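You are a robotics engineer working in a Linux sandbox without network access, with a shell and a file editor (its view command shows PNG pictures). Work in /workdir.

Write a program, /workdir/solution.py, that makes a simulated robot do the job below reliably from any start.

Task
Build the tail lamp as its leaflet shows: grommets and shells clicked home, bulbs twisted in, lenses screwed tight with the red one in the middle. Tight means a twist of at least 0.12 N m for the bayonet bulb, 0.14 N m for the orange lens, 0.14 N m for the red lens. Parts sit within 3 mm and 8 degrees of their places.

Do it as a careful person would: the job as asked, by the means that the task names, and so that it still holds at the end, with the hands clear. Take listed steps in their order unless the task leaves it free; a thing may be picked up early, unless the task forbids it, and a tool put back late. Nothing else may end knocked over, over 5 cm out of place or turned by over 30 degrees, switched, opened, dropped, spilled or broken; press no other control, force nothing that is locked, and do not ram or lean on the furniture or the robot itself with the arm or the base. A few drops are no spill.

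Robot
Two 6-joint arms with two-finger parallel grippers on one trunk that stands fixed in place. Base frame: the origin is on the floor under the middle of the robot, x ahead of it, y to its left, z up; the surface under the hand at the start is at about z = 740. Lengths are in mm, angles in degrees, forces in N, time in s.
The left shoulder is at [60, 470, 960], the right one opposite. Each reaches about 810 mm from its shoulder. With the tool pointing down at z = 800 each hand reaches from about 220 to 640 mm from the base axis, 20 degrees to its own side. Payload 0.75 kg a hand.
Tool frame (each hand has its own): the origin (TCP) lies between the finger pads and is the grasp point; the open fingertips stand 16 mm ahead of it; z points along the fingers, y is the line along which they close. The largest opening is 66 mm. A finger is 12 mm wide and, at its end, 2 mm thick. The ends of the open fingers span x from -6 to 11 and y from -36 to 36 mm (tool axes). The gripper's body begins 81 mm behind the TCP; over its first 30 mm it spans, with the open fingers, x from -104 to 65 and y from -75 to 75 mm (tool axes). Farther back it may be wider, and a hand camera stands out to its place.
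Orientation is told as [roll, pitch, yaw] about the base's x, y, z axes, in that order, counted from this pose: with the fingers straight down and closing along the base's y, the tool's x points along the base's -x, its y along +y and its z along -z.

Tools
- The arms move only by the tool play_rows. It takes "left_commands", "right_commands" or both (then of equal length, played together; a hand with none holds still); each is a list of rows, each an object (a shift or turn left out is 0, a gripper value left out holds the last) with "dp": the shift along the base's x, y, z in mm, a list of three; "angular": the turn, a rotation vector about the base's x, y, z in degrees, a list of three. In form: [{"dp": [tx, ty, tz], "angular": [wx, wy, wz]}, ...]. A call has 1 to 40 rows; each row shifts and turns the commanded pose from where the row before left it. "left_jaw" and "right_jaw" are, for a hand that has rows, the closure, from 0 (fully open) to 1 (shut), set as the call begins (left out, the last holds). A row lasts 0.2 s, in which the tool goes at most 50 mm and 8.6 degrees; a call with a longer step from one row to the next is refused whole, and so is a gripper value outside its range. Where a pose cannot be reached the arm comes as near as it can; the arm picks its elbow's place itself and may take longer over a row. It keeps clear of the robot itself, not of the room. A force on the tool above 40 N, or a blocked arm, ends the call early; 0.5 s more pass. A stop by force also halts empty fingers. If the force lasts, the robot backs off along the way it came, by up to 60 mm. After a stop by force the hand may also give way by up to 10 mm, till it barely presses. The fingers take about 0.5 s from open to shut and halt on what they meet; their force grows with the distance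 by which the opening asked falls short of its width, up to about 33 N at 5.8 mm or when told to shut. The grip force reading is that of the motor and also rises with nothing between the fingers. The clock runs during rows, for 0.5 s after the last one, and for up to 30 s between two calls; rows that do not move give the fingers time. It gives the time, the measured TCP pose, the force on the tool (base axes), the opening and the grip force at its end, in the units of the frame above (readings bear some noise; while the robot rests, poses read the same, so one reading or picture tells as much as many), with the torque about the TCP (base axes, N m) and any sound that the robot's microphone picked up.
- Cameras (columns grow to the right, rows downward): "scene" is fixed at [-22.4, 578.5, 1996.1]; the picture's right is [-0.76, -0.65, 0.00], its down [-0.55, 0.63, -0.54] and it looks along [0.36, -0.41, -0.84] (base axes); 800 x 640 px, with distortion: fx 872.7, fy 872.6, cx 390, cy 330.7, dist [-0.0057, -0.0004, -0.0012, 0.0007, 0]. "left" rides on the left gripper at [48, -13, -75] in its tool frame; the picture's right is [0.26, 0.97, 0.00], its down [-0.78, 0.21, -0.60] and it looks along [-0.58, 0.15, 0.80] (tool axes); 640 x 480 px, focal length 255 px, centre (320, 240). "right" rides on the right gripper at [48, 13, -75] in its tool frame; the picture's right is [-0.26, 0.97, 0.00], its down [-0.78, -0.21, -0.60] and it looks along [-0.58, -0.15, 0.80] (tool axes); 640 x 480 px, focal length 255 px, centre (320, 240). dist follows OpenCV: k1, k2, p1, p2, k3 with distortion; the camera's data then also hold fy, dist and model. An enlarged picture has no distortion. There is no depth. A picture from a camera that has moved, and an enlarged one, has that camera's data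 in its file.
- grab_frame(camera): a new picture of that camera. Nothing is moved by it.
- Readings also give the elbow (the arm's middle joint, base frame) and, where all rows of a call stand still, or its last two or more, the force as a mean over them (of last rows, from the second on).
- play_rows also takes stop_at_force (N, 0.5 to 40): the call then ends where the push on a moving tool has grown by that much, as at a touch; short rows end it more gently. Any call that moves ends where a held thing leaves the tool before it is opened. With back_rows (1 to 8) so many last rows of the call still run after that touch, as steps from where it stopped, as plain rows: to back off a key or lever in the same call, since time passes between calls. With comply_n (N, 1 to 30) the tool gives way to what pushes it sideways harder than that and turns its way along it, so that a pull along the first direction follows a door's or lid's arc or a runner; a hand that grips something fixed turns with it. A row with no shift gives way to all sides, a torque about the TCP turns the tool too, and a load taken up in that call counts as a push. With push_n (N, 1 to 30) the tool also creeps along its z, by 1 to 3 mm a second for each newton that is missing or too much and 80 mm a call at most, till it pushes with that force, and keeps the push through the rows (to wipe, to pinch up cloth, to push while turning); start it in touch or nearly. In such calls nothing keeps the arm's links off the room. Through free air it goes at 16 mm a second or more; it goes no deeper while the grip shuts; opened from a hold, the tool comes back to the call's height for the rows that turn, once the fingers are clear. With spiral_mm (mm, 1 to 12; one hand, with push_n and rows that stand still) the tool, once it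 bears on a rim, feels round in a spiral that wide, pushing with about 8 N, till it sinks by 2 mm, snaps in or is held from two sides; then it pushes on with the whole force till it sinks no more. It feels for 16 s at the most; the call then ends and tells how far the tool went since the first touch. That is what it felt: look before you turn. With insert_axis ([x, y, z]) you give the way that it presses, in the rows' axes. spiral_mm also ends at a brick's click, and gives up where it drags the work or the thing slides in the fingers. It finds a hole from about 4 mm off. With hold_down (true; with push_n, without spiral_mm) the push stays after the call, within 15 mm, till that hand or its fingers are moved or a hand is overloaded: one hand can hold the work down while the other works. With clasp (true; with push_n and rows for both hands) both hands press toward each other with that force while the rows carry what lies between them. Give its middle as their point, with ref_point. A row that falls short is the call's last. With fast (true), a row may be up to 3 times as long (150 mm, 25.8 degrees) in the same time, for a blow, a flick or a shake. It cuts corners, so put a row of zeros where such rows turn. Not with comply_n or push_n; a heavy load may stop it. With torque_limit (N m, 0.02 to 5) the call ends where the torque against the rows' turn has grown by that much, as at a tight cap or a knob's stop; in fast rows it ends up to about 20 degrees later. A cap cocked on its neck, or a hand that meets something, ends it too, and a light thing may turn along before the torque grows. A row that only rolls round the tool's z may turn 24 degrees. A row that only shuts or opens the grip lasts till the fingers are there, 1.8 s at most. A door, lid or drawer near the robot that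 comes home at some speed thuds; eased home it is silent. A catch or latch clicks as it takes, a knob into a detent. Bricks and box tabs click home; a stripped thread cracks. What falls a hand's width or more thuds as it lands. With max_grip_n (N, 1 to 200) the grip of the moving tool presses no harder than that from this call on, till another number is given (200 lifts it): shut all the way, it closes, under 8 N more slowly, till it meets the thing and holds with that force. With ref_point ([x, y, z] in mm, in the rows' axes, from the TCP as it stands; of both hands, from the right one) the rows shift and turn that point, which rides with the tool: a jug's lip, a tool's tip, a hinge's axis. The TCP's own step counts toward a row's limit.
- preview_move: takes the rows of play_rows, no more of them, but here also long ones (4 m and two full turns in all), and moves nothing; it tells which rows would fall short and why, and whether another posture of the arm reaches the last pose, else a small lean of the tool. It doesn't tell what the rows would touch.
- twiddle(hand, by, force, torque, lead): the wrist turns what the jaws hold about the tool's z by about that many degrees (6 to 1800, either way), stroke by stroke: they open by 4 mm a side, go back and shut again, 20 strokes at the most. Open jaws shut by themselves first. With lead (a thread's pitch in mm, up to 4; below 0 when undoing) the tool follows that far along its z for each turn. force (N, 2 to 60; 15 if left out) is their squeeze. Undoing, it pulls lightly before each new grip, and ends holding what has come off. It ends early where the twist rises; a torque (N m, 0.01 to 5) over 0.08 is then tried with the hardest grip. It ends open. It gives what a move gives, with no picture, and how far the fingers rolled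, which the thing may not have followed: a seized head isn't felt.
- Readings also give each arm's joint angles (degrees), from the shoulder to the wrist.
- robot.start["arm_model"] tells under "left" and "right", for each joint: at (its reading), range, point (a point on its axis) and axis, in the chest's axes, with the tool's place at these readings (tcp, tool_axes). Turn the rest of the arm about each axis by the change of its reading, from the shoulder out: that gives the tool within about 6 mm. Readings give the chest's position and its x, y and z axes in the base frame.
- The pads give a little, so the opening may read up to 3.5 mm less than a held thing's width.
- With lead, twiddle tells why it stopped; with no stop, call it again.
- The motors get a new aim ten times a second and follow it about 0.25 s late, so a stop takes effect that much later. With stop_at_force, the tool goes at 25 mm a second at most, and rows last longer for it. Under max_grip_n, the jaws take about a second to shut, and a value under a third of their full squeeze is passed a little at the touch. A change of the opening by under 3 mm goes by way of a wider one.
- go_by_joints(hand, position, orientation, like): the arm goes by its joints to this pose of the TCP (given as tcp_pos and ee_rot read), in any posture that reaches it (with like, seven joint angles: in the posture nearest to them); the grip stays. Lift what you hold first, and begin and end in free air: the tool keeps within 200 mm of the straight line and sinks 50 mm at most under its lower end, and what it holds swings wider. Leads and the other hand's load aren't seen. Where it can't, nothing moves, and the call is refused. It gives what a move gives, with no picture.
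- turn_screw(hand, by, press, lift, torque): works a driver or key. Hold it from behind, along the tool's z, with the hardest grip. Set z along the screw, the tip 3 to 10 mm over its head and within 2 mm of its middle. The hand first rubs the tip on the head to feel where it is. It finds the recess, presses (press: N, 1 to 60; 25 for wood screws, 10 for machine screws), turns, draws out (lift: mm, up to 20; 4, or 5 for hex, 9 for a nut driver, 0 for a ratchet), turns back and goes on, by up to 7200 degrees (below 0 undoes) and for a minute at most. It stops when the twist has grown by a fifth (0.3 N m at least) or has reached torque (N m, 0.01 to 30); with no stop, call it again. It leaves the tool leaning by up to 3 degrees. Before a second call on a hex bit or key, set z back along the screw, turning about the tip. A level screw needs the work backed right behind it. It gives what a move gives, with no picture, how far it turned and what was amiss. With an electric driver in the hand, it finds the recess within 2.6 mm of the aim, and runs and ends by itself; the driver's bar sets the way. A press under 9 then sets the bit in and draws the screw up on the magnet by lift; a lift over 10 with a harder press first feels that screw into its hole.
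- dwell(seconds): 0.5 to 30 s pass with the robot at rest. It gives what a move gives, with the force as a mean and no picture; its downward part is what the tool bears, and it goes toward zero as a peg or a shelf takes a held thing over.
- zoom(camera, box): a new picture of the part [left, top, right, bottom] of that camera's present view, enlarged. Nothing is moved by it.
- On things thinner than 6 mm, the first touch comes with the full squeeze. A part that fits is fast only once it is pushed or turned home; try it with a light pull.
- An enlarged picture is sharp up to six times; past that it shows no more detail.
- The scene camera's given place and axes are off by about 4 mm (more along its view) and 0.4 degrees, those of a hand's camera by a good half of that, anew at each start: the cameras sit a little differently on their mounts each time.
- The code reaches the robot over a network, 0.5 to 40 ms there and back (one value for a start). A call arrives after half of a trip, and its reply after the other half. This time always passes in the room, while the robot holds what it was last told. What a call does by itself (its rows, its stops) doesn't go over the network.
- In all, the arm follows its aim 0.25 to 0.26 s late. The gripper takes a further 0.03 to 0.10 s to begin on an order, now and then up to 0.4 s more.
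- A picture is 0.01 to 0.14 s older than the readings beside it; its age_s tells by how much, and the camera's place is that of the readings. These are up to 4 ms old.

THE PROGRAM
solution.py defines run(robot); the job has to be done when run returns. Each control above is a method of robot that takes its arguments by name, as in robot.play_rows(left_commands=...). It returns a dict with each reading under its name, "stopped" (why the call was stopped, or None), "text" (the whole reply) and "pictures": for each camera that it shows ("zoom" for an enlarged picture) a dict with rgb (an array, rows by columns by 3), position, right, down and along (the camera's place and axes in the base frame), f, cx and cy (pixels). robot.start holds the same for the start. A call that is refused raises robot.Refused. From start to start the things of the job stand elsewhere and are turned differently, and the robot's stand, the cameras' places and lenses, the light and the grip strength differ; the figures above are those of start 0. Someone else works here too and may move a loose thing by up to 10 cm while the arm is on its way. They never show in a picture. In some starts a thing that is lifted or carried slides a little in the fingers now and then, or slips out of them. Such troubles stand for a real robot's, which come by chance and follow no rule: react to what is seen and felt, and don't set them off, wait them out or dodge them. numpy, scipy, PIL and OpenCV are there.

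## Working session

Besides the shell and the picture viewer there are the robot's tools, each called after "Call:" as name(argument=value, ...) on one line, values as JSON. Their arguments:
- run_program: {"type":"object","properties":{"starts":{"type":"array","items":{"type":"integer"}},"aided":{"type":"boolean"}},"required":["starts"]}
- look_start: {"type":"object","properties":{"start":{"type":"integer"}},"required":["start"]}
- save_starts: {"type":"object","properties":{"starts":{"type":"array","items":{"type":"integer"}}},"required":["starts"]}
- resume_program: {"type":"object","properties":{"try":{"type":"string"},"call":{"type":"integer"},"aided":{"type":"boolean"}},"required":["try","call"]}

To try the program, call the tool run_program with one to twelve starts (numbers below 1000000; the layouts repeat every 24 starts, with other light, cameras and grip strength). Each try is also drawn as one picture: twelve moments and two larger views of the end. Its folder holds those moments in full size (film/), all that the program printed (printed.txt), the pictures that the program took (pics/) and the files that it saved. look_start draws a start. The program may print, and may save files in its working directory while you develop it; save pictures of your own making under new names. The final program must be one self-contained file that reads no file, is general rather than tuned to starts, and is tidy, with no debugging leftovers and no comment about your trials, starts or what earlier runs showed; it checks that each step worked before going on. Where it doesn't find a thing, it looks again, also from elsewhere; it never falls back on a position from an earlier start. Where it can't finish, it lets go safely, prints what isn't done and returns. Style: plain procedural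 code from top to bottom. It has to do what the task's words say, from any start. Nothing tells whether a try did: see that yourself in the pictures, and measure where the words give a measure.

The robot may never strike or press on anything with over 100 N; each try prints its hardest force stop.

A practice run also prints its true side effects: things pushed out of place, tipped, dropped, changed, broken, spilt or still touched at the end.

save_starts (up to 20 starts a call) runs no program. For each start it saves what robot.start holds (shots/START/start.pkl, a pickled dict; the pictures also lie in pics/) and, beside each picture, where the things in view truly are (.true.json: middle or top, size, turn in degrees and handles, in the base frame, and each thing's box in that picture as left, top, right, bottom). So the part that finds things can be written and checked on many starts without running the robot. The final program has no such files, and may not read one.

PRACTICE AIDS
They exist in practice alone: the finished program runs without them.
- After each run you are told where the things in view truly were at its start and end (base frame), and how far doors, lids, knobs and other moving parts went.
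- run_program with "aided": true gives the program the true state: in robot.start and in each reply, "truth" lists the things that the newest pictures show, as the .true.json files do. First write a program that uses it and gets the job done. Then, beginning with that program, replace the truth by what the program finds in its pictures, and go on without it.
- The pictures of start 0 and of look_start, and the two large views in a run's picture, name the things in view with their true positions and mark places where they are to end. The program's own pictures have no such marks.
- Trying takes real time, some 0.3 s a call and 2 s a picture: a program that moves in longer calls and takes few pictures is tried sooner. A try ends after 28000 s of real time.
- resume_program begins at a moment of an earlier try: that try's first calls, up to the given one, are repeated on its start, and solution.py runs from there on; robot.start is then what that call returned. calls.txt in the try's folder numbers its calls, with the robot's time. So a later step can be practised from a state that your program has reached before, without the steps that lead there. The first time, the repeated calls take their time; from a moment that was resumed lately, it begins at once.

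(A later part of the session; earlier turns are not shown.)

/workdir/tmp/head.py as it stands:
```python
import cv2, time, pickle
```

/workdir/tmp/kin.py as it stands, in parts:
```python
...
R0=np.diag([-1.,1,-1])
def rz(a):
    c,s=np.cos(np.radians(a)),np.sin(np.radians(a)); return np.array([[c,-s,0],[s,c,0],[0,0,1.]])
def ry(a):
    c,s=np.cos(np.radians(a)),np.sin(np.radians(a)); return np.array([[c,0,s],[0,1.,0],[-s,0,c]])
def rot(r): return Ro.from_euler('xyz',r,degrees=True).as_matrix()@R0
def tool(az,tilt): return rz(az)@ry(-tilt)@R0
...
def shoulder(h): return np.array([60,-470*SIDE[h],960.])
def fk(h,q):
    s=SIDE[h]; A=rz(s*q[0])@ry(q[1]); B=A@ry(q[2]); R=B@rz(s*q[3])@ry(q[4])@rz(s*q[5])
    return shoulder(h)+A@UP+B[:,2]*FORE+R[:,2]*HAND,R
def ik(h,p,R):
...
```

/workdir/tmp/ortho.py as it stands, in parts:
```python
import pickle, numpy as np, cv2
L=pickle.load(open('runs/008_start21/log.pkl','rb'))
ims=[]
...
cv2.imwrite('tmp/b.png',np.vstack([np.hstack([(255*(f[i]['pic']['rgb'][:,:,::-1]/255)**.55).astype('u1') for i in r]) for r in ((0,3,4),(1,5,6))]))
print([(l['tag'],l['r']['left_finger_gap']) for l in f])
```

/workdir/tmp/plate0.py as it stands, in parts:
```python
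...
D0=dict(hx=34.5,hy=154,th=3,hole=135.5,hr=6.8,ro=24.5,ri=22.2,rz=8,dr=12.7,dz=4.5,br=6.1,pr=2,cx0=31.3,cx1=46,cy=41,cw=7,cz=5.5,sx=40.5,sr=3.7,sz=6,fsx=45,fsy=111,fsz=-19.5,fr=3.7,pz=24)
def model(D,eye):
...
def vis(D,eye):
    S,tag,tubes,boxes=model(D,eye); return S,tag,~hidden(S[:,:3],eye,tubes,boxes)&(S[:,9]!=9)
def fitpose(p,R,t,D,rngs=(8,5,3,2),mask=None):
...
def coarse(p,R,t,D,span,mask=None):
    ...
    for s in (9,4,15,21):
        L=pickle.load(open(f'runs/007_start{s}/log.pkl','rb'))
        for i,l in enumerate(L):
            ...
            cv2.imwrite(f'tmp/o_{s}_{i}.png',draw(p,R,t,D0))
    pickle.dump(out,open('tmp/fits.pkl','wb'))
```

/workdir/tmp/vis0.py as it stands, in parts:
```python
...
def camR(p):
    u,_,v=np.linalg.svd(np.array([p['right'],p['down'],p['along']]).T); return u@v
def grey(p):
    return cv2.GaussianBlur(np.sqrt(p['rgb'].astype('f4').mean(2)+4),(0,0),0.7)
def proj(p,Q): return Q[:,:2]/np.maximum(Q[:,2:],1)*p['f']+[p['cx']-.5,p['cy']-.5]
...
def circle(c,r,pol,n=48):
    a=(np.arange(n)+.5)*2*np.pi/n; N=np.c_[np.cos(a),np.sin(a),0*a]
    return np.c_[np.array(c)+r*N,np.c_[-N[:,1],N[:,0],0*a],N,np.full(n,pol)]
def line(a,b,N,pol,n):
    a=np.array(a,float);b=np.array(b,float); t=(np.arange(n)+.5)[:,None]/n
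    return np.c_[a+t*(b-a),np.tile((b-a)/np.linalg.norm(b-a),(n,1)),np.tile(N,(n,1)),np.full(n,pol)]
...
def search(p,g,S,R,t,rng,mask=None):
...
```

View /workdir/tmp/a.png

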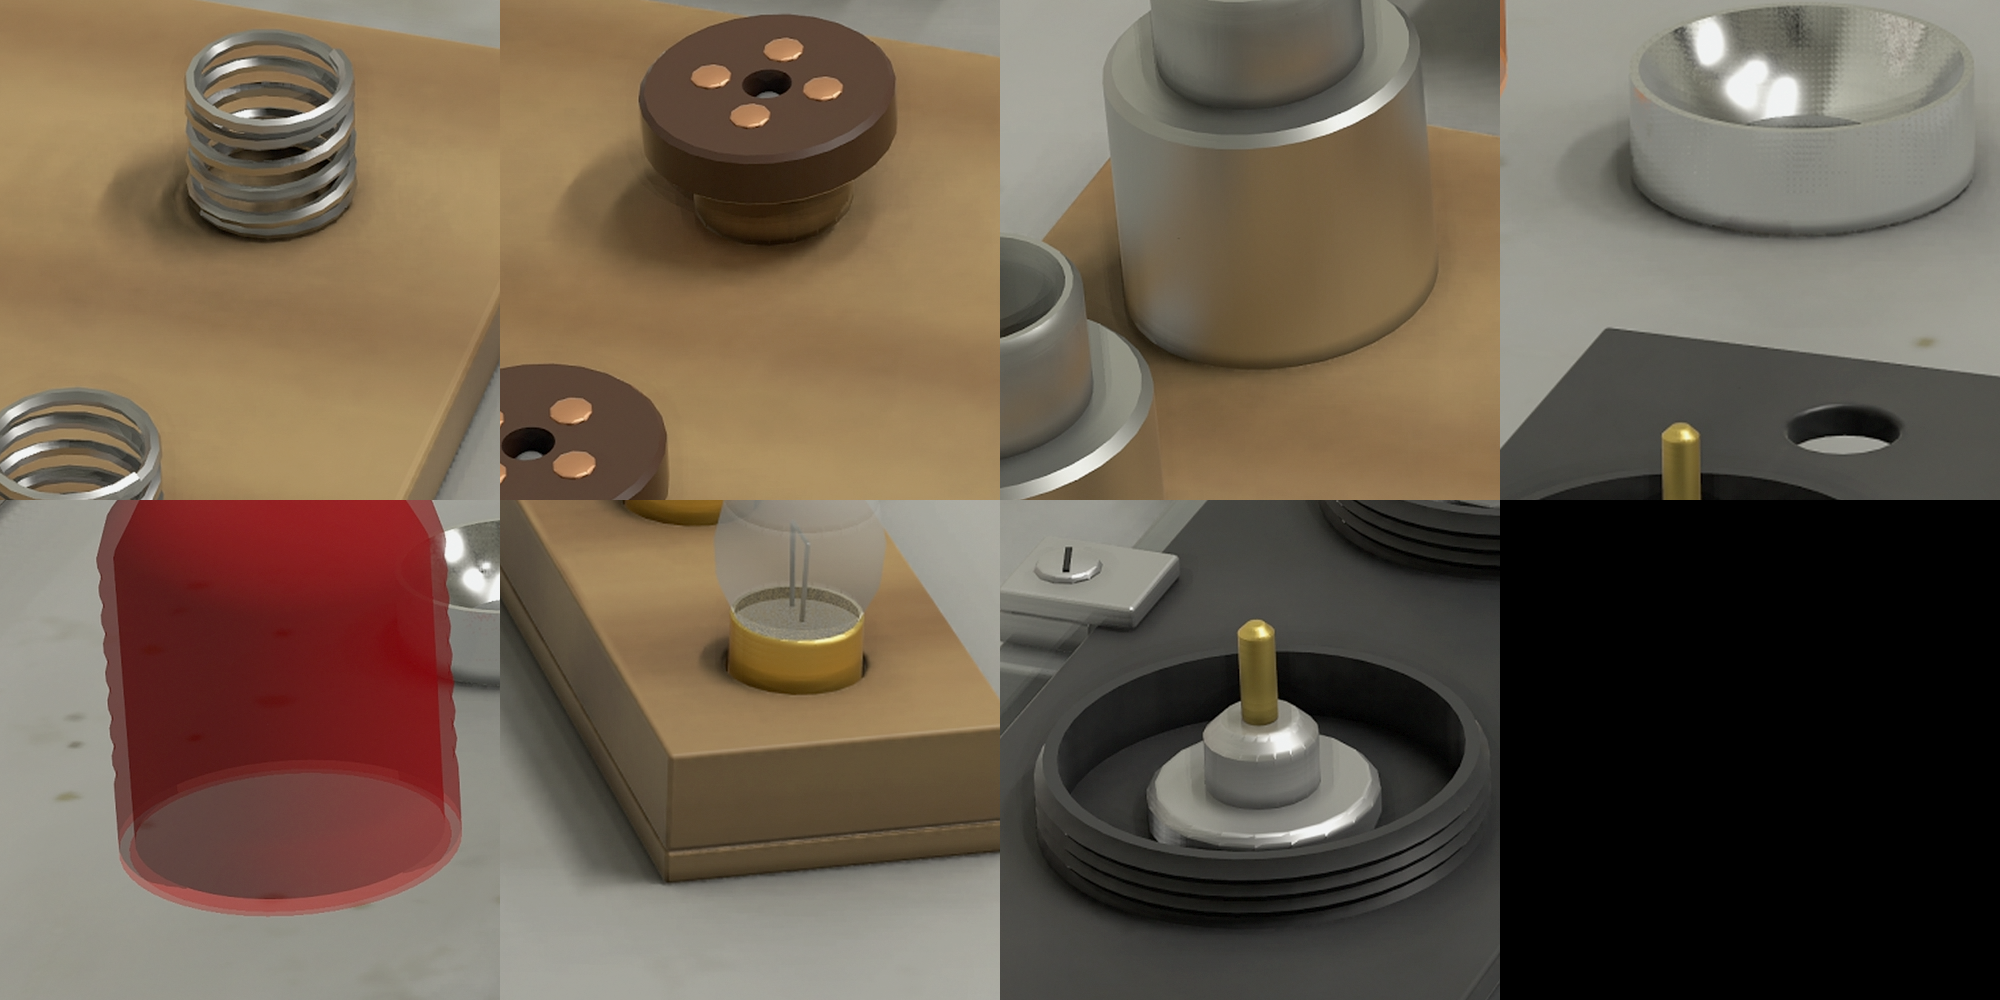

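View /workdir/tmp/b.png

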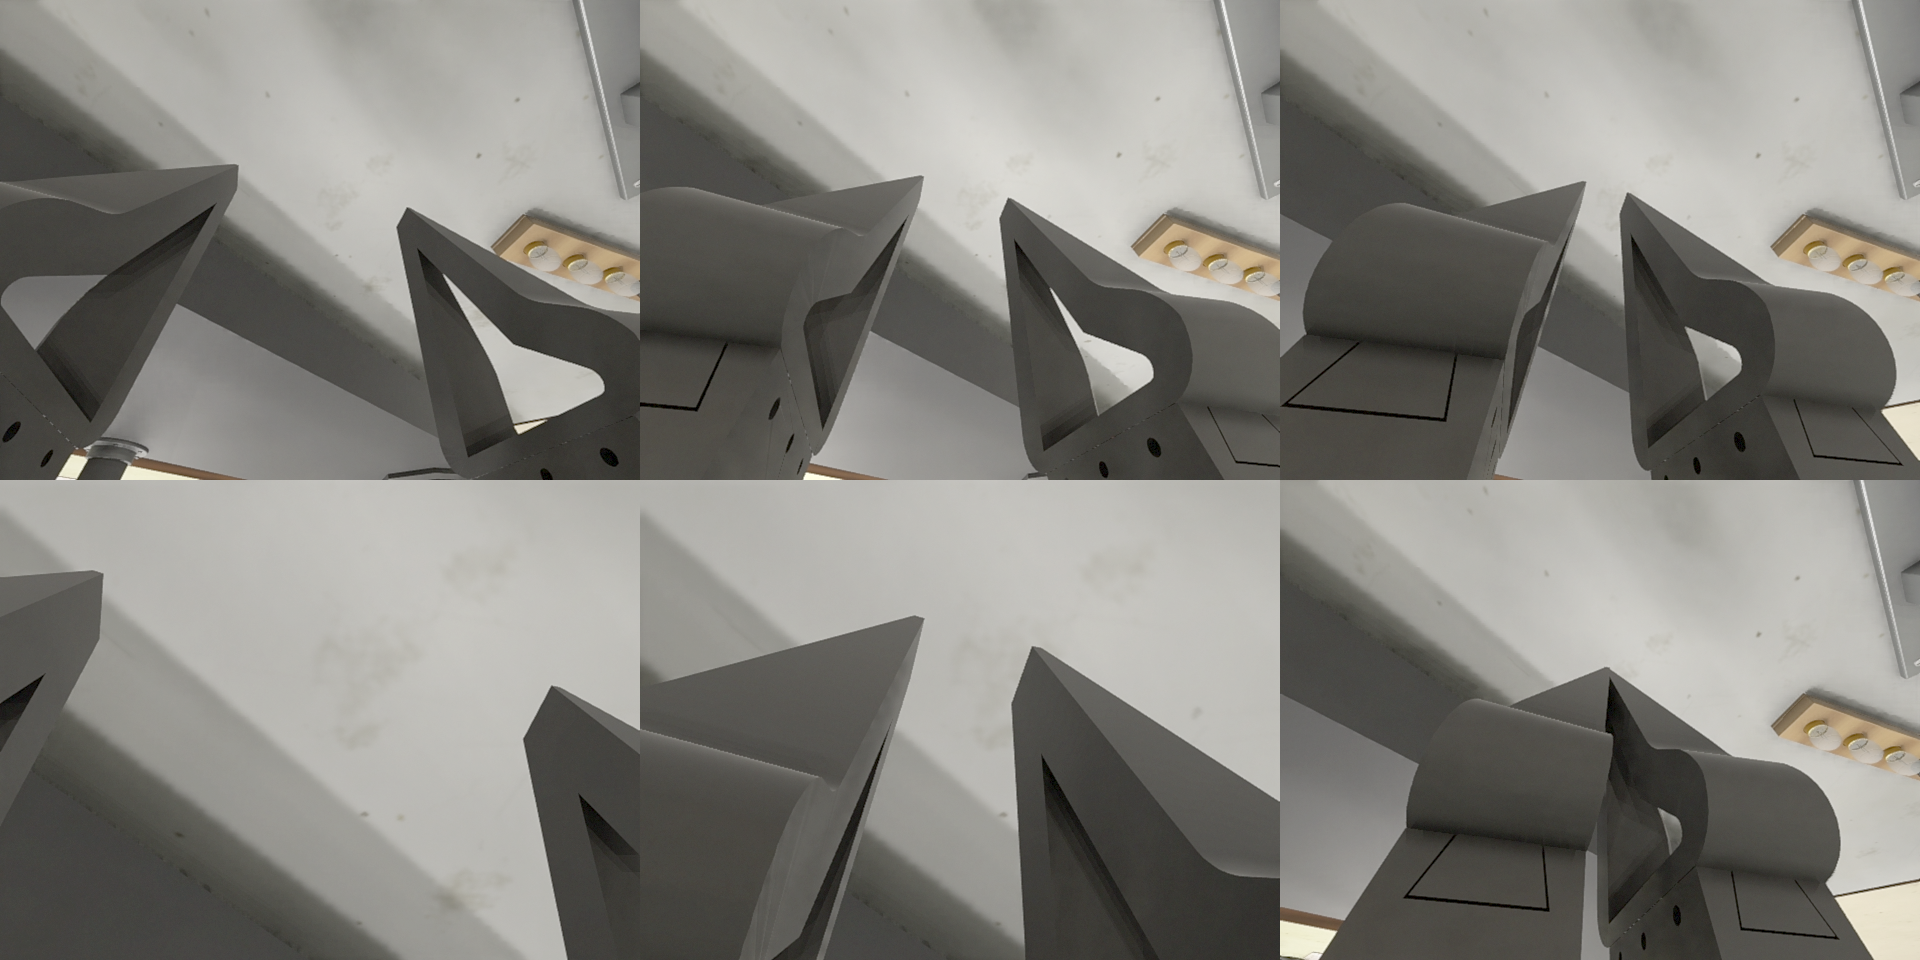

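```bash
cd /workdir; cat > tmp/fing.py <<'E'
import sys; sys.path.insert(0,'tmp')
from vis0 import *
from kin import *
import pickle
from scipy.optimize import least_squares
np.set_printoptions(precision=3,suppress=True,linewidth=170)
for h in ('left','right'):
    acc=[];Rs=[]
    for s in range(24):
        d=pickle.load(open(f'shots/{s}/start.pkl','rb')); p=d['pictures'][h]; R=rot(d[h+'_ee_rot'])
        acc.append(R.T@(p['position']-d[h+'_tcp_pos'])); Rs.append(R.T@camR(p))
    print(h,np.mean(acc,0),np.std(acc,0),'\n',np.mean(Rs,0).T,Ro.from_matrix(Rs).mean().as_euler('ZYZ',degrees=True))
    if h=='left': c=np.mean(acc,0); C=Ro.from_matrix(Rs).mean().as_matrix()
def pr(P,z=0):
    Q=(P-c)@C; u=Q[:2]/Q[2]*254.6+[320,240]
    return (u-[200,130])*640/240 if z else u
# observations: (side,gap,zoom,u,v)
obs={'A':[(-1,66,1,103,94),(1,66,1,552,206),(-1,16.3,1,284,138),(1,16.3,1,392,166)],
'Aout':[(-1,66,1,93,91),(1,66,1,556,207),(-1,16.3,1,275,136),(1,16.3,1,398,167)],
'B':[(-1,66,1,99,158),(1,66,1,524,259),(1,16.3,1,372,224)],
'C':[(-1,66,0,108,418),(1,66,0,442,447),(1,32.9,0,389,448),(-1,32.9,0,189,437)],
'knee':[(1,66,0,533,300),(-1,66,0,120,213),(1,32.9,0,462,285),(1,16.3,0,419,277),(-1,32.9,0,222,236)],
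'knucktop':[(1,32.9,0,520,294),(1,16.3,0,465,282),(-1,32.9,0,203,229),(-1,16.3,0,268,242)],
'knuckend':[(1,32.9,0,540,404),(1,16.3,0,482,395),(-1,32.9,0,140,347),(-1,16.3,0,224,359)],
'knuckendout':[(1,16.3,0,610,417),(-1,16.3,0,28,333),(-1,0,0,127,347),(1,0,0,545,408)],
'knucktopout':[(1,16.3,0,545,294),(-1,16.3,0,122,203),(-1,0,0,196,219),(1,0,0,500,284)],
}
for n,o in obs.items():
    s=least_squares(lambda x:np.concatenate([(pr(np.array([x[0],sd*(g/2+x[1]),x[2]]),z)-[u,v])/(1+1.67*z) for sd,g,z,u,v in o]),[0,0,-10]); print(n,s.x.round(1),abs(s.fun).max().round(1))
E
python3 tmp/fing.py
```

```text
left [ 47.703 -12.778 -75.042] [0.536 0.439 0.144] 
 [[ 0.256  0.967 -0.   ]
 [-0.776  0.205 -0.597]
 [-0.577  0.153  0.802]] [165.13   36.649 -89.962]
right [ 47.709  12.468 -75.331] [0.579 0.536 0.132] 
 [[-0.256  0.967 -0.   ]
 [-0.776 -0.206 -0.597]
 [-0.577 -0.153  0.802]] [-165.173   36.644  -89.982]
A [ 9.2 -0.6 12.2] 1.2
Aout [ 8.8  0.7 13.2] 0.4
B [ 0.  -0.8 11.4] 1.2
C [-25.7   7.4 -54.6] 7.6
knee [ 20.3   5.1 -41.4] 6.2
knucktop [ 27.8   5.7 -50. ] 2.6
knuckend [ 19.6   7.7 -61. ] 2.9
knuckendout [ 20.6  24.9 -61.7] 8.6
knucktopout [ 25.3  25.  -45.3] 5.5
```

```bash
cd /workdir; cat > tmp/fing2.py <<'E'
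import sys; sys.path.insert(0,'tmp')
from vis0 import *
from kin import *
import pickle
from scipy.optimize import least_squares
from scipy.sparse import lil_matrix
np.set_printoptions(precision=2,suppress=True,linewidth=170)
MC={'left':np.array([47.7,-12.7,-75.1]),'right':np.array([47.7,12.7,-75.1])}
MR={'left':rz(165.15)@ry(36.65)@rz(-90),'right':rz(-165.15)@ry(36.65)@rz(-90)}
V=[]; keys=[]
for s in range(24):
    d=pickle.load(open(f'shots/{s}/start.pkl','rb'))
    for h in ('left','right'):
        keys.append((s,h)); V.append((len(keys)-1,h,66.,d['pictures'][h]))
for l in pickle.load(open('runs/008_start21/log.pkl','rb')):
    if l['h'] and l['r'][l['h']+'_finger_gap']>10: V.append((keys.index((21,l['h'])),l['h'],l['r'][l['h']+'_finger_gap'],l['pic']))
G=[grey(v[3]) for v in V]
# A, B, C, O, K  (x, y off the pad, z)
X0=np.array([[9.2,-.6,12.2],[0,-.8,11.4],[-16,-.8,-42],[8.8,.7,13.2],[16,16,-30.]])
def samp(X,gap,h):
    S=[]
    for sd in (-1,1):
        f=lambda v:np.array([v[0],sd*(gap/2+v[1]),v[2]]); A,B,C,O,K=map(f,X)
        inner=sd*(MC[h][1]-sd*gap/2)<-12
        n=[line(A+.2*(B-A),A+.8*(B-A),[0,0,1],1,5),line(B+.04*(C-B),C,[-1,0,0.3],1,20),line(O+.04*(K-O),K,[0,sd,0],1,20)]
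        if not inner: n[0][:,9]=9; n[1][:,9]=9
        S+=n
    return np.vstack(S)
def pose(m,h):
    C=MR[h]@Ro.from_rotvec(m[3:],degrees=True).as_matrix(); return C.T,-C.T@(MC[h]+m[:3])
M=np.zeros((len(keys),6)); X=X0.copy()
for rng in (16,12,8,5,3,2,2):
    E=[]
    for (k,h,gap,p),g in zip(V,G):
        S=samp(X,gap,h); e,n,w,ok=search(p,g,S,*pose(M[k],h),rng*(2 if p['f']>300 else 1)); w[S[:,9]==9]=0; E.append((e,n,w))
    def res(x):
        X=x[:15].reshape(5,3); M=x[15:].reshape(-1,6); r=[]
        for (k,h,gap,p),(e,n,w) in zip(V,E):
            R,t=pose(M[k],h); r.append(w*((proj(p,samp(X,gap,h)[:,:3]@R.T+t)-e)*n).sum(1))
        return np.concatenate(r+[(M/[1.5,1.5,1.5,.2,.2,.2]).ravel()*.3,((X-X0)*.02).ravel(),[X[2,2]+42,X[4,2]+30,X[0,1]-X[1,1],X[0,1]-X[2,1],X[0,2]-X[1,2],X[3,2]-X[0,2],X[3,0]-X[0,0]]])
    x0=np.r_[X.ravel(),M.ravel()]; sp=lil_matrix((len(res(x0)),len(x0))); sp[:,:15]=1
    for i,v in enumerate(V): sp[i*90:i*90+90,15+6*v[0]:21+6*v[0]]=1
    for j in range(M.size): sp[len(V)*90+j,15+j]=1
    s=least_squares(res,x0,jac_sparsity=sp,loss='soft_l1' if rng>4 else 'cauchy',f_scale=rng/5,max_nfev=25,x_scale='jac')
    X=s.x[:15].reshape(5,3); M=s.x[15:].reshape(-1,6); r=s.fun[:len(V)*90]; print(rng,X.tolist() if 0 else X.ravel(),np.median(abs(r[r!=0])),M.mean(0),M.std(0))
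print(M[keys.index((21,'left'))],M[keys.index((21,'right'))])
ims=[]
for i in (0,3,48,49,51,53):
    k,h,gap,p=V[i]; im=(255*(p['rgb'][:,:,::-1]/255)**.6).astype('u1').copy(); R,t=pose(M[k],h); S=samp(X,gap,h); S=S[S[:,9]!=9]
    for u in proj(p,S[:,:3]@R.T+t): cv2.circle(im,(int(round(u[0])),int(round(u[1]))),1,(0,255,0),-1)
    ims.append(im)
cv2.imwrite('tmp/a.png',np.vstack([np.hstack(ims[:3]),np.hstack(ims[3:])]))
E
time python3 tmp/fing2.py
```

```text
16 [-16.64  -1.87  11.09  -2.03   0.62  18.04 -21.3    4.11 -40.75   8.76   3.59  11.46  19.03  25.65 -47.72] 0.5845325872513383 [-0.31  2.19  1.16 -0.63 -1.12  0.69] [1.27 3.96 3.81 2.14 2.26 0.97]
12 [  6.44   3.88  14.15  -3.64   0.75  13.01 -24.44   5.46 -51.4    8.15   2.93  13.56  16.35  21.81 -27.38] 0.4136089275908015 [ 0.18  4.    0.47 -0.56 -2.05  1.25] [1.96 4.98 4.32 2.19 2.74 1.53]
8 [  6.28   0.84  16.06  -2.25   0.05  13.89  -4.19   1.54  14.04   7.33  -0.13  17.3   16.61  21.23 -31.  ] 0.2521596387678057 [-0.13 -0.7  -0.35 -0.28  0.37  1.34] [1.48 2.82 4.29 1.4  1.67 1.67]
5 [  8.44   0.24  15.9   -1.9   -0.4   14.27  -8.84   4.47  11.78   7.28   1.45  16.24  17.68  23.42 -35.93] 0.1381839906443343 [-0.06 -3.32  0.38 -0.4   1.61  1.25] [1.72 6.23 3.84 1.43 3.27 1.56]
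3 [  7.74   0.23  15.79  -1.86  -0.44  14.14  -9.57   4.05   8.94   7.3    1.53  16.24  17.65  23.37 -35.92] 0.16378741827571425 [-0.06 -3.28  0.43 -0.4   1.63  1.26] [1.7  6.18 3.88 1.45 3.3  1.58]
2 [  7.23   0.23  15.77  -1.87  -0.44  14.04  -9.79   3.89   7.84   7.3    1.58  16.2   17.64  23.38 -35.9 ] 0.1559136549308201 [-0.07 -3.27  0.46 -0.4   1.63  1.27] [1.69 6.16 3.92 1.44 3.31 1.6 ]
2 [  7.2    0.24  15.76  -1.84  -0.43  14.05  -9.88   3.76   6.63   7.3    1.62  16.23  17.63  23.42 -35.88] 0.1554649436845525 [-0.07 -3.25  0.51 -0.4   1.64  1.28] [1.68 6.14 3.97 1.44 3.32 1.61]
[-1.44  0.14  0.3   0.73 -0.24 -0.13] [ 1.03  0.86 -1.79  0.56  0.28  0.05]
real	0m41.751s
user	0m41.700s
sys	0m0.200s
```

View /workdir/tmp/a.png

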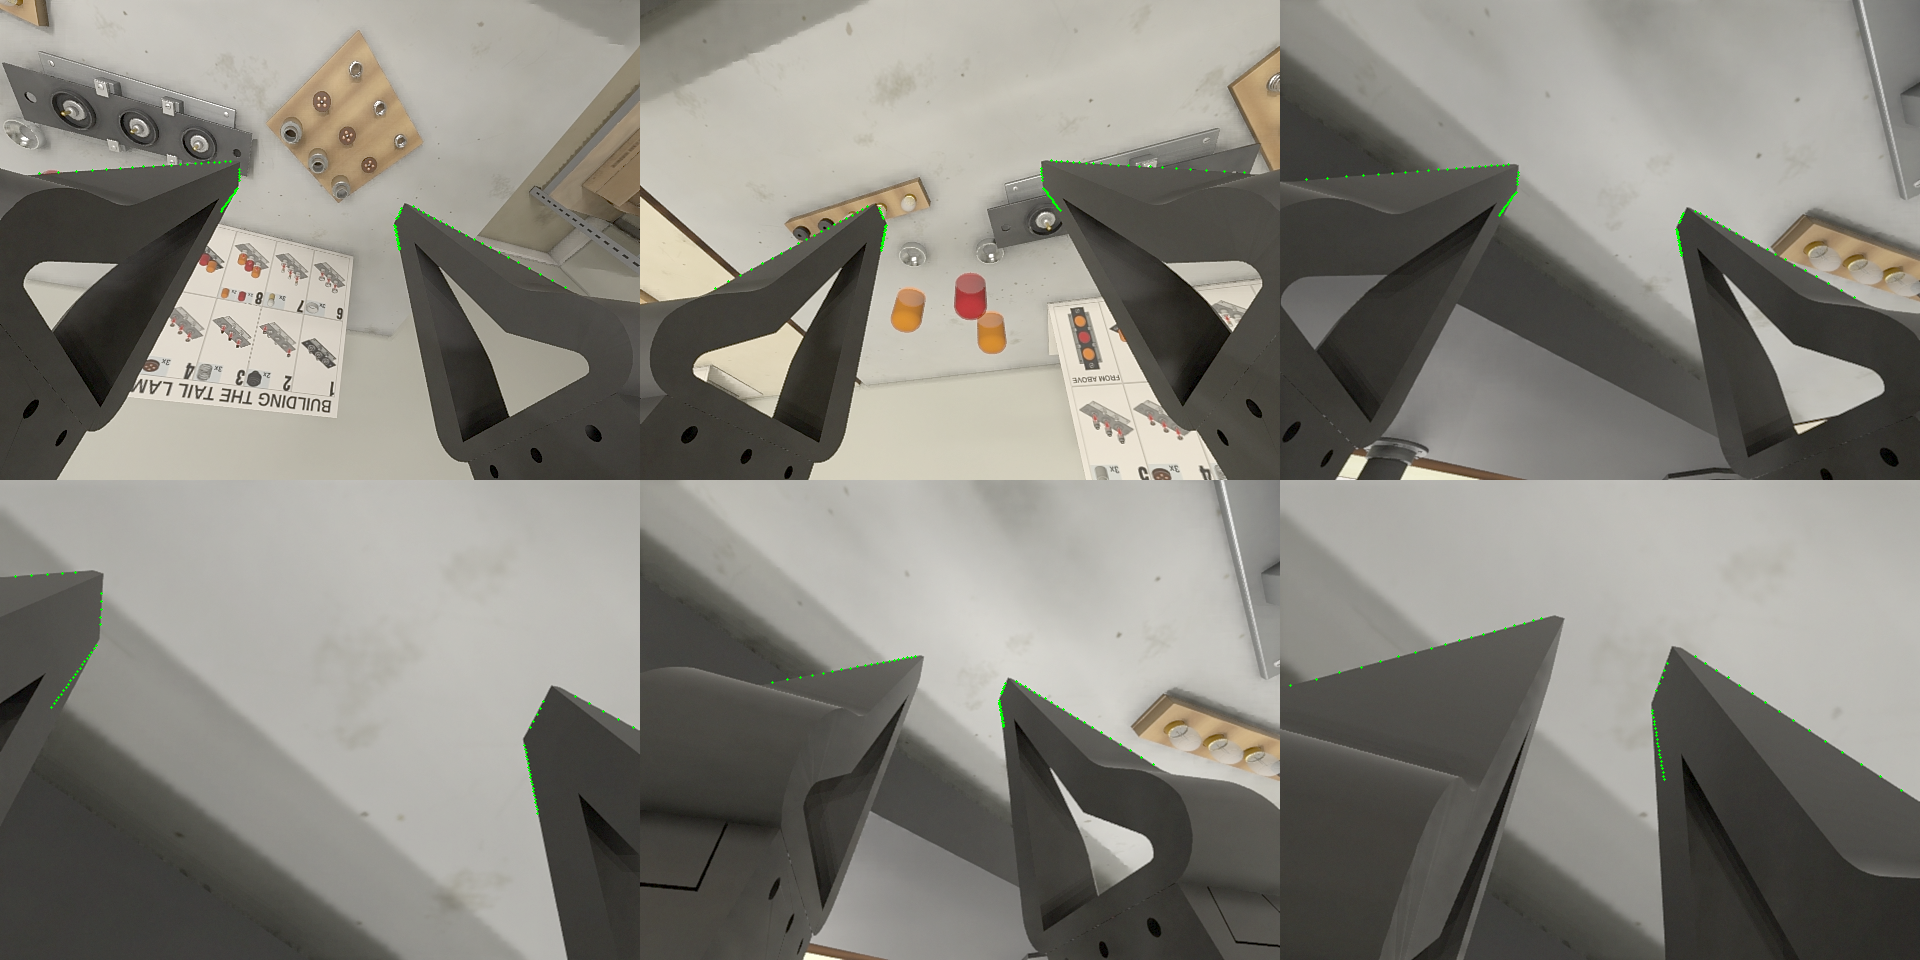

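```bash
cd /workdir; python3 - <<'E'
s=open('tmp/fing2.py').read()
a=s.index('M=np.zeros((len(keys),6))'); b=s.index('print(M[keys.index((21')
s=s[:a]+'''def mk(x): return np.array([[x[0],x[3],x[2]],[x[1],x[3],x[2]],[x[4],x[5],-42],[x[0],x[6],x[2]],[x[7],x[8],-30]])
x0=np.array([8.2,-1,14,0,-20,4,1.5,16.5,21]); x=x0.copy(); M=np.zeros((len(keys),6)); sg=np.array([1.5,1.5,1.5,.2,.2,.2])
for rng in (12,12,8,8,5,5,3,3,2,2):
    H=np.zeros((9+M.size,)*2); b=np.zeros(9+M.size); allr=[]
    for (k,h,gap,p),g in zip(V,G):
        S=samp(mk(x),gap,h); e,n,w,ok=search(p,g,S,*pose(M[k],h),rng*(2 if p['f']>300 else 1)); w[S[:,9]==9]=0
        def f(v):
            R,t=pose(v[9:],h); return ((proj(p,samp(mk(v),gap,h)[:,:3]@R.T+t)-e)*n).sum(1)
        v=np.r_[x,M[k]]; r=f(v); J=np.array([(f(v+1e-3*d)-r)/1e-3 for d in np.eye(15)]).T
        W=w/(1+(r/(rng/4))**2)/(rng/4)**2/3; idx=np.r_[np.arange(9),9+6*k+np.arange(6)]
        H[np.ix_(idx,idx)]+=J.T@(J*W[:,None]); b[idx]+=J.T@(W*r); allr+=list(r[w>.3])
    pw=np.r_[np.full(9,.1),np.tile(1/sg**2,len(keys))]; d=-np.linalg.solve(H+np.diag(pw),b+pw*np.r_[x-x0,M.ravel()])
    x+=d[:9]; M+=d[9:].reshape(-1,6); print(rng,x,np.median(np.abs(allr)).round(2),M.mean(0),M.std(0))
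X=mk(x)
'''+s[b:]
open('tmp/fing2.py','w').write(s)
E
python3 tmp/fing2.py
```

```text
12 [  8.1   -1.62  16.18   0.17 -21.56   5.06   0.73  17.03  21.85] 3.02 [ 0.01 -0.03 -0.02  0.   -0.01  0.01] [0.65 0.62 0.86 0.02 0.02 0.05]
12 [  8.23  -1.34  15.76  -0.13 -21.79   5.35   1.59  17.39  21.92] 0.87 [ 0.01 -0.03 -0.01  0.   -0.    0.  ] [0.96 0.87 1.03 0.02 0.03 0.05]
8 [  8.31  -1.23  15.6   -0.23 -21.8    5.4    2.    17.47  22.1 ] 0.39 [ 0.   -0.02 -0.01  0.   -0.    0.  ] [1.16 0.98 1.37 0.03 0.03 0.06]
8 [  8.42  -1.13  15.52  -0.28 -21.81   5.43   2.09  17.51  22.2 ] 0.28 [ 0.   -0.01 -0.01  0.   -0.    0.01] [1.24 1.06 1.48 0.03 0.03 0.06]
5 [  8.42  -1.14  15.59  -0.26 -21.88   5.48   2.1   17.55  22.14] 0.25 [ 0.   -0.01 -0.01  0.   -0.    0.01] [1.32 1.11 1.71 0.04 0.04 0.08]
5 [  8.45  -1.13  15.61  -0.26 -21.87   5.48   2.12  17.58  22.16] 0.18 [ 0.   -0.01 -0.01  0.   -0.    0.01] [1.35 1.12 1.78 0.04 0.04 0.09]
3 [  8.44  -1.15  15.67  -0.24 -21.87   5.48   2.13  17.61  22.08] 0.17 [ 0.   -0.   -0.01  0.    0.    0.02] [1.38 1.13 1.89 0.06 0.06 0.11]
3 [  8.44  -1.15  15.67  -0.24 -21.86   5.47   2.15  17.62  22.08] 0.13 [ 0.   -0.   -0.01  0.    0.    0.02] [1.39 1.13 1.91 0.06 0.06 0.12]
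2 [  8.43  -1.15  15.66  -0.24 -21.85   5.47   2.18  17.64  22.02] 0.12 [ 0.   -0.01 -0.01 -0.    0.    0.03] [1.4  1.13 1.95 0.07 0.07 0.13]
2 [  8.43  -1.14  15.66  -0.24 -21.84   5.47   2.2   17.64  22.  ] 0.11 [ 0.   -0.01 -0.01 -0.    0.    0.03] [1.4  1.13 1.95 0.08 0.08 0.13]
[-0.01 -0.3   1.84  0.21 -0.06 -0.14] [ 2.33  1.38 -0.11  0.09  0.08  0.07]
```

View /workdir/tmp/a.png

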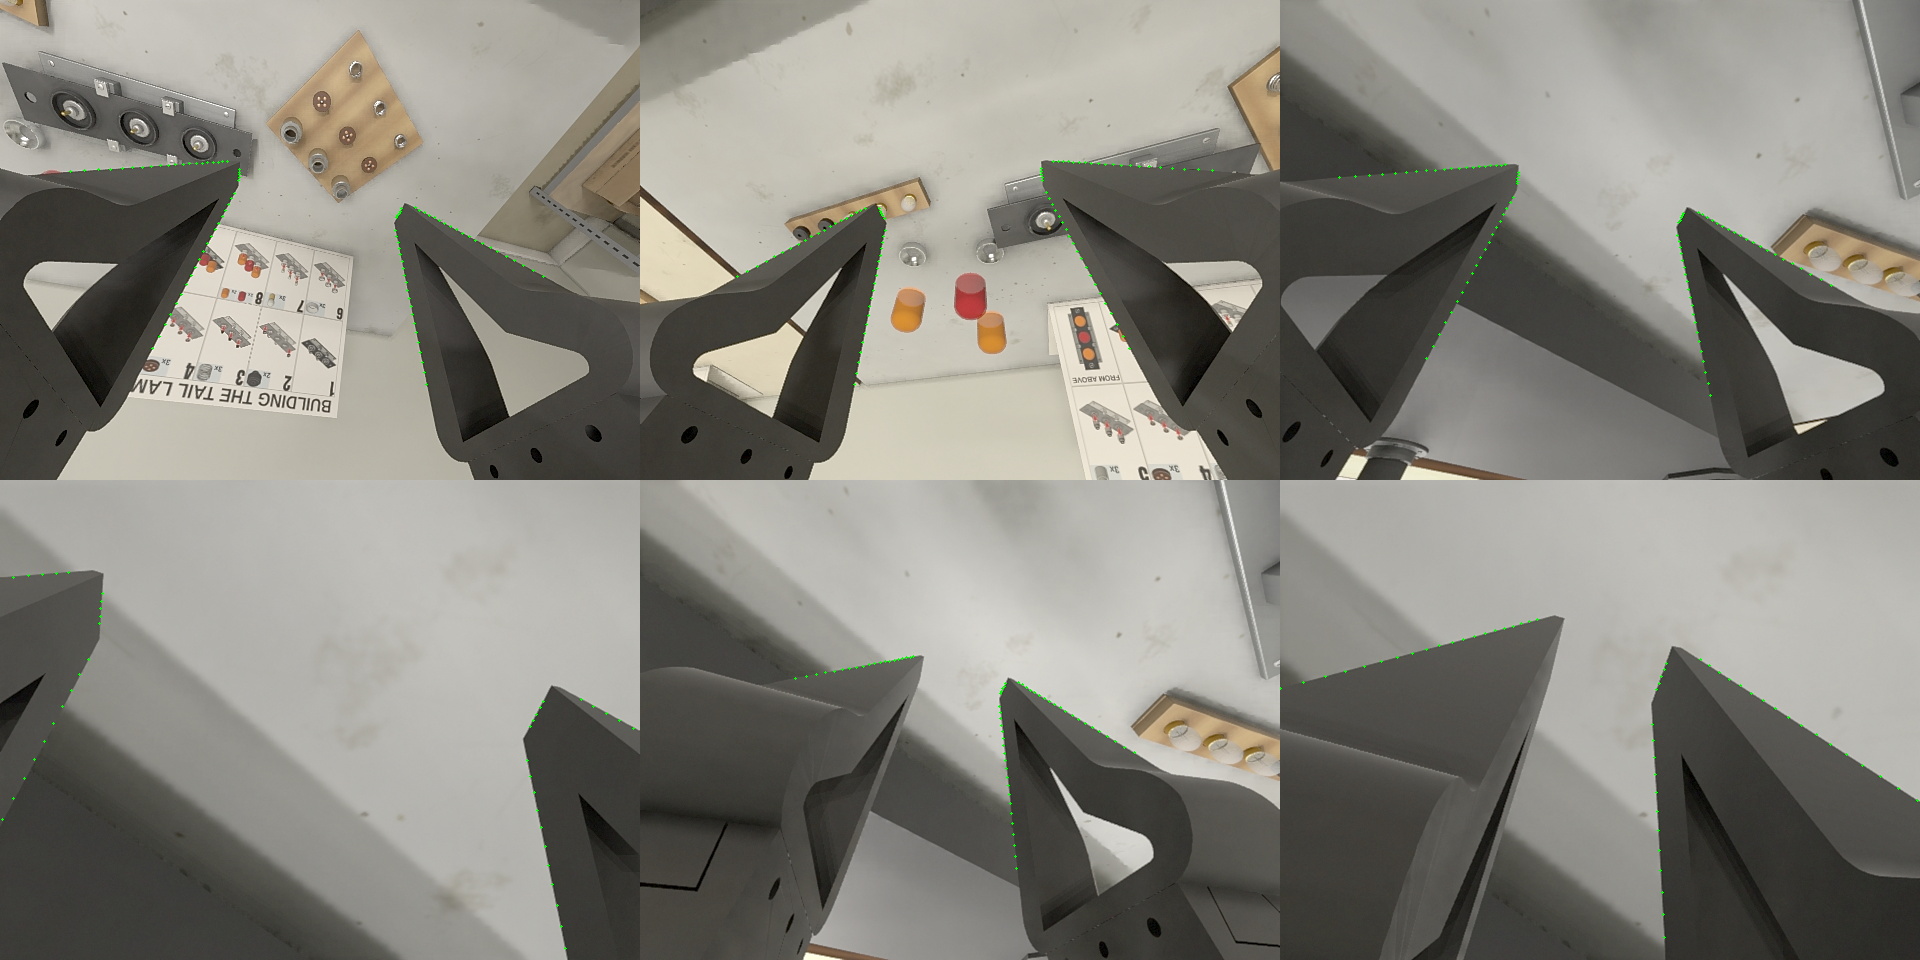

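```bash
cd /workdir; cat > tmp/plate1.py <<'E'
import sys; sys.path.insert(0,'tmp')
import plate0
from plate0 import *
from kin import *
MC={'left':np.array([47.7,-12.7,-75.1]),'right':np.array([47.7,12.7,-75.1])}
MR={'left':rz(165.15)@ry(36.65)@rz(-90),'right':rz(-165.15)@ry(36.65)@rz(-90)}
HULLS=[[[8.4,-.2,15.7],[-1.1,-.2,15.7],[8.4,2.2,15.7],[-1.1,2.2,15.7],[-28,7,-58],[-28,30,-58],[21,28,-44],[21,5,-44]],
       [[21,5,-42],[21,28,-42],[28,5,-50],[28,27,-50],[20,7,-72],[20,30,-72],[-20,7,-72],[-20,30,-72]]]
def fmask(p,h,gap):
    m=np.zeros(p['rgb'].shape[:2],'u1')
    for sd in (-1,1):
        for H in HULLS:
            P=(np.array(H)+[0,gap/2,0])*[1,sd,1]; u=proj(p,(P-MC[h])@MR[h]); cv2.fillConvexPoly(m,cv2.convexHull(u.astype('i4')),1)
    return cv2.dilate(m,np.ones((17,17)))>0
D=dict(D0); D.update(dz=3.5,dr=13,ro=24.7,ri=22.6)
O={9:[490.5,25,766],21:[503,0,766],4:[501,28,766],15:[497,20,766]}; out=[]
for s in (9,4,15,21):
    L=pickle.load(open(f'runs/007_start{s}/log.pkl','rb')); last={}
    for i,l in enumerate(L):
        p=l['pic']
        if l['tag'] not in ('sp','sp1','sp2','hand') or (s in (4,21) and l['tag']!='hand'): continue
        C=camR(p); R=C.T; t=C.T@(O[s]-p['position']); mask=fmask(p,l['h'],66) if l['h'] else None
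        best=None
        for R_,t_ in [coarse(p,R,t,D,40,mask)]+([(C.T@last[l['h']][0],C.T@last[l['h']][0]@(O[s]-p['position']-last[l['h']][1]))] if l['h'] in last else []):
            f=fitpose(p,R_,t_,D,rngs=(8,8,5,3,2),mask=mask)
            if best is None or f[2]>best[2]: best=f
        R,t,q=best
        if q>.62 and l['h']: last[l['h']]=(C@R,-R.T@t+O[s]-p['position'])
        out.append(dict(l,s=s,i=i,R=R,t=t,q=q,mask=mask,O=O[s]))
print(np.array([o['q'] for o in out]))
keys=[k for k in D if k not in ('pz',)]
for o in out: o['g']=grey(o['pic'])
use=[o for o in out if o['q']>.5]
for rng in (4,3,3,2,2,2,2):
    n0=len(keys); N=n0+6*len(use); H=np.zeros((N,N)); b=np.zeros(N); st={}
    for k,o in enumerate(use):
        p=o['pic']; R,t=o['R'],o['t']; eye=-R.T@t; S,tag,v=vis(D,eye); e,n,w,ok=search(p,o['g'],S[v],R,t,rng,o['mask'])
        def f(x):
            DD=dict(D); 
            for kk,xx in zip(keys,x): DD[kk]+=xx
            SS=model(DD,eye)[0] if x[:n0].any() else S
            if len(SS)!=len(S): SS=S
            return ((proj(p,SS[v,:3]@(R@Ro.from_rotvec(x[n0:n0+3]).as_matrix()).T+t+x[n0+3:])-e)*n).sum(1)
        r=f(np.zeros(n0+6)); J=np.array([(f(1e-5*d)-r)/1e-5 for d in np.eye(n0+6)]).T
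        W=w/(1+(r/(rng/5))**2); idx=np.r_[np.arange(n0),n0+6*k+np.arange(6)]
        H[np.ix_(idx,idx)]+=J.T@(J*W[:,None]); b[idx]+=J.T@(W*r)
        for tg in set(tag): m=(tag[v]==tg)&ok; st.setdefault(tg,[]).append(np.c_[r[m],w[m]])
    pw=np.r_[np.full(n0,.3),np.tile([10,10,10,1e-3,1e-3,1e-3],len(use))]; pw[keys.index('hole')]=1e4
    d=-np.linalg.solve(H+np.diag(pw),b)
    for kk,xx in zip(keys,d): D[kk]+=xx
    for k,o in enumerate(use): x=d[n0+6*k:n0+6*k+6]; o['R']=o['R']@Ro.from_rotvec(x[:3]).as_matrix(); o['t']=o['t']+x[3:]
print({k:round(float(v),2) for k,v in D.items()})
for tg,a in st.items():
    a=np.vstack(a); m=a[:,1]>0; print(tg,len(a),'found',m.mean().round(2),'w',a[m,1].mean().round(2),'med',np.median(a[m,0]).round(2),'mad',np.median(abs(a[m,0])).round(2))
for o in out:
    o['R'],o['t'],o['q']=fitpose(o['pic'],o['R'],o['t'],D,rngs=(4,3,2,2),mask=o['mask']); del o['g']
pickle.dump((D,out),open('tmp/fits.pkl','wb'))
for o in out:
    if o['s']==9 and o['h']: print(o['i'],o['h'],round(o['q'],2),-o['R'].T@o['t']+o['O']-o['pic']['position'],Ro.from_matrix(o['R'].T@camR(o['pic']).T).as_rotvec(degrees=True))
E
time python3 tmp/plate1.py
```

```text
[0.54 0.42 0.48 0.45 0.48 0.5  0.48 0.43 0.49 0.38 0.46 0.41 0.51 0.41 0.4  0.51 0.59 0.51 0.56 0.55 0.53 0.47 0.44 0.54 0.39 0.42 0.43 0.5  0.55 0.55 0.55 0.56 0.51
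 0.56 0.47 0.45 0.47 0.44 0.53 0.53 0.55 0.55 0.65 0.63 0.61 0.62 0.59 0.5  0.52 0.49 0.41 1.   0.53 0.53 0.59 0.48 0.36 0.35 0.56 0.55 0.55 0.45 0.57 0.6  0.36 0.48
 0.41 0.54 0.52 0.53 0.55 0.57 0.57 0.66 0.56 0.55 0.46 0.46 0.54 0.45 0.46 0.49 0.53 0.65 0.57 0.54 0.53 0.41 0.54 0.47 0.22 0.25 0.16 0.43 0.52 0.54 0.55 0.57 0.52
 0.55 0.55 0.24 0.49 0.19 0.28 0.26 0.43 0.38 0.49 0.58]
{'hx': 34.6, 'hy': 154.37, 'th': 4.57, 'hole': 135.54, 'hr': 6.4, 'ro': 23.33, 'ri': 21.86, 'rz': 7.65, 'dr': 12.38, 'dz': 4.01, 'br': 6.1, 'pr': 2.04, 'cx0': 29.93, 'cx1': 46.85, 'cy': 41.01, 'cw': 6.97, 'cz': 2.89, 'sx': 40.33, 'sr': 3.34, 'sz': 5.01, 'fsx': 44.93, 'fsy': 111.82, 'fsz': -20.48, 'fr': 3.19, 'pz': 24.0}
clside 1299 found 0.89 w 0.91 med -0.02 mad 0.12
clout 880 found 0.87 w 0.6 med 0.03 mad 0.26
fscrew 1225 found 0.97 w 0.9 med 0.03 mad 0.47
pin 1428 found 0.98 w 0.92 med -0.04 mad 0.4
ringin 5682 found 0.95 w 0.93 med 0.05 mad 0.23
long 5680 found 0.95 w 0.93 med -0.01 mad 0.12
clin 596 found 0.98 w 1.0 med -0.01 mad 0.06
short 1485 found 0.95 w 0.95 med 0.0 mad 0.09
disc 2531 found 1.0 w 1.0 med -0.05 mad 0.18
ringout 5689 found 0.99 w 0.92 med 0.96 mad 1.03
hole 1752 found 0.99 w 0.9 med 0.02 mad 0.3
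screw 1972 found 0.92 w 0.69 med 0.3 mad 0.82
6 left 0.64 [-13.72   0.11  -1.15] [-1.62 -1.38  2.86]
7 left 0.65 [-11.42   0.9    0.79] [-1.77 -0.67  2.77]
8 left 0.72 [-9.45 -0.71  1.68] [-1.44 -0.54  2.94]
9 left 0.72 [-8.25 -1.36  2.88] [-1.43 -0.47  2.92]
10 left 0.64 [-8.76  1.7   1.02] [-1.71 -0.29  2.85]
11 left 0.66 [-7.73  1.09  3.51] [-2.31  0.77  2.68]
12 left 0.58 [-8.46  0.6   3.08] [-2.49  0.57  2.69]
13 left 0.65 [-8.77 -0.02  4.03] [-2.4   1.14  2.67]
14 left 0.68 [-8.62 -0.64  2.98] [-2.68  0.34  2.42]
15 left 0.55 [-10.97   9.5  -26.11] [-9.93 -2.85  1.51]
16 left 0.54 [-12.31   1.6    0.43] [-1.32 -1.55  3.19]
17 left 0.42 [ -9.33  -5.78 -27.75] [-3.37 -4.52  1.67]
18 left 0.71 [-9.46 -0.31  1.73] [-1.49 -0.56  3.  ]
19 right 0.66 [-8.85  3.28 -4.59] [ 2.49 -1.29 -0.01]
20 right 0.65 [-7.73  1.62 -6.1 ] [ 2.98 -0.9   0.34]
21 right 0.74 [-7.43  2.89 -4.83] [ 2.55 -1.35  0.01]
22 right 0.77 [-6.04 -0.41 -2.66] [ 2.74 -0.93  0.1 ]
23 right 0.7 [-7.18  4.17 -5.08] [ 2.64 -0.84  0.12]
24 right 0.64 [-3.99  2.44 -1.06] [ 2.58 -0.58  0.15]
25 right 0.54 [-3.89  2.62  0.1 ] [ 2.33 -1.12 -0.26]
26 right 0.58 [-4.15  2.09  1.21] [ 2.51 -1.07  0.06]
27 right 0.65 [-5.16  0.94 -0.06] [ 2.46 -0.45  0.6 ]
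28 right 0.44 [-108.99  -24.98  -46.12] [  3.08 -42.47   1.17]
29 right 0.6 [-5.91  2.68 -3.88] [ 2.35 -1.01 -0.19]
30 right 0.6 [-7.48  3.9  -3.49] [ 2.28 -1.46 -0.42]
31 right 0.74 [-7.58  2.37 -4.83] [ 2.61 -1.39  0.04]
real	0m56.718s
user	0m56.553s
sys	0m0.320s
```

```bash
cd /workdir; cat tmp/kin.py tmp/head.py > solution.py; cat >> solution.py <<'E'
np.set_printoptions(precision=2,suppress=True,linewidth=200)
def run(robot):
    cmd={h:[np.array(robot.start[h+'_tcp_pos']),R0.copy()] for h in ('left','right')}
    log=[]; jl=[]
    O=[490.5,25] if robot.start['left_tcp_pos'][0]>330 else [497,20]
    def meas(h,r): return ik(h,r[h+'_tcp_pos'],rot(r[h+'_ee_rot']))
    def rows(h,qs):
        out=[]
        for q in qs:
            p,R=fk(h,q); out.append(dict(dp=(p-cmd[h][0]).tolist(),angular=Ro.from_matrix(R@cmd[h][1].T).as_rotvec(degrees=True).tolist())); cmd[h]=[p,R]
        r=robot.play_rows(**{h+'_commands':out})
        if r['stopped']: print(r['stopped'])
        return r
    def go(h,p,R):
        q0=ik(h,*cmd[h]); q1=ik(h,p,R); d=q1-q0
        n=int(max(np.linalg.norm(p-cmd[h][0])/30,abs(d).sum()/7))+1
        return rows(h,[q0+d*(i+1)/n for i in range(n)])
    def keep(tag,r,p,h=None):
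        log.append(dict(tag=tag,h=h,r={k:v for k,v in r.items() if k!='pictures'} if r else None,pic=p))
    def az(h,p):
        d=np.array(p)-shoulder(h); return np.degrees(np.arctan2(d[1],d[0]))
    go('right',[280,-350,950],tool(0,0))
    for h,sy in (('left',1),('right',-1)):
        for p,t,da in (([-60,60,900],0,0),([-20,110,850],0,0),([-10,100,830],0,70),([-10,100,830],0,-60),([-10,130,820],0,10),([-5,20,830],20,0),([-5,10,815],30,0),([-10,-60,825],43,0),([-10,15,850],30,25),([-60,200,860],0,-40),([-120,-20,880],0,45)):
            p=np.array([O[0]+p[0],O[1]+p[1]*sy,p[2]]); R=tool(az(h,p)+da*sy,t)
            go(h,p,R); q1=ik(h,p,R); es=[]
            for sg in (1,-1):
                a=sg*np.array([.8,-1.8,1.5,1,1,1])
                if sg==1: rows(h,[q1-a*1.0,q1-a*1.0]); r=rows(h,[q1-a+a*k*2/8 for k in range(1,9)])
                else: r=rows(h,[q1-a+a*k*2/8 for k in range(1,9)])
                e=meas(h,r)-ik(h,*cmd[h]); es.append(e)
                keep('hand',r,robot.grab_frame(camera=h)['pictures'][h],h)
                if sg==-1: keep('zoom',r,robot.zoom(camera=h,box=[180,20,460,230])['pictures']['zoom'],h)
            print(h,q1.round(0),'mid',(es[0]+es[1])/2,'half',abs(es[0]-es[1])/2); jl.append((h,q1,es))
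        go(h,np.array([280,350*sy,950]),tool(0,0))
    pickle.dump(log,open('log.pkl','wb')); pickle.dump(jl,open('jl.pkl','wb'))
E
```

```text
(no output)
```

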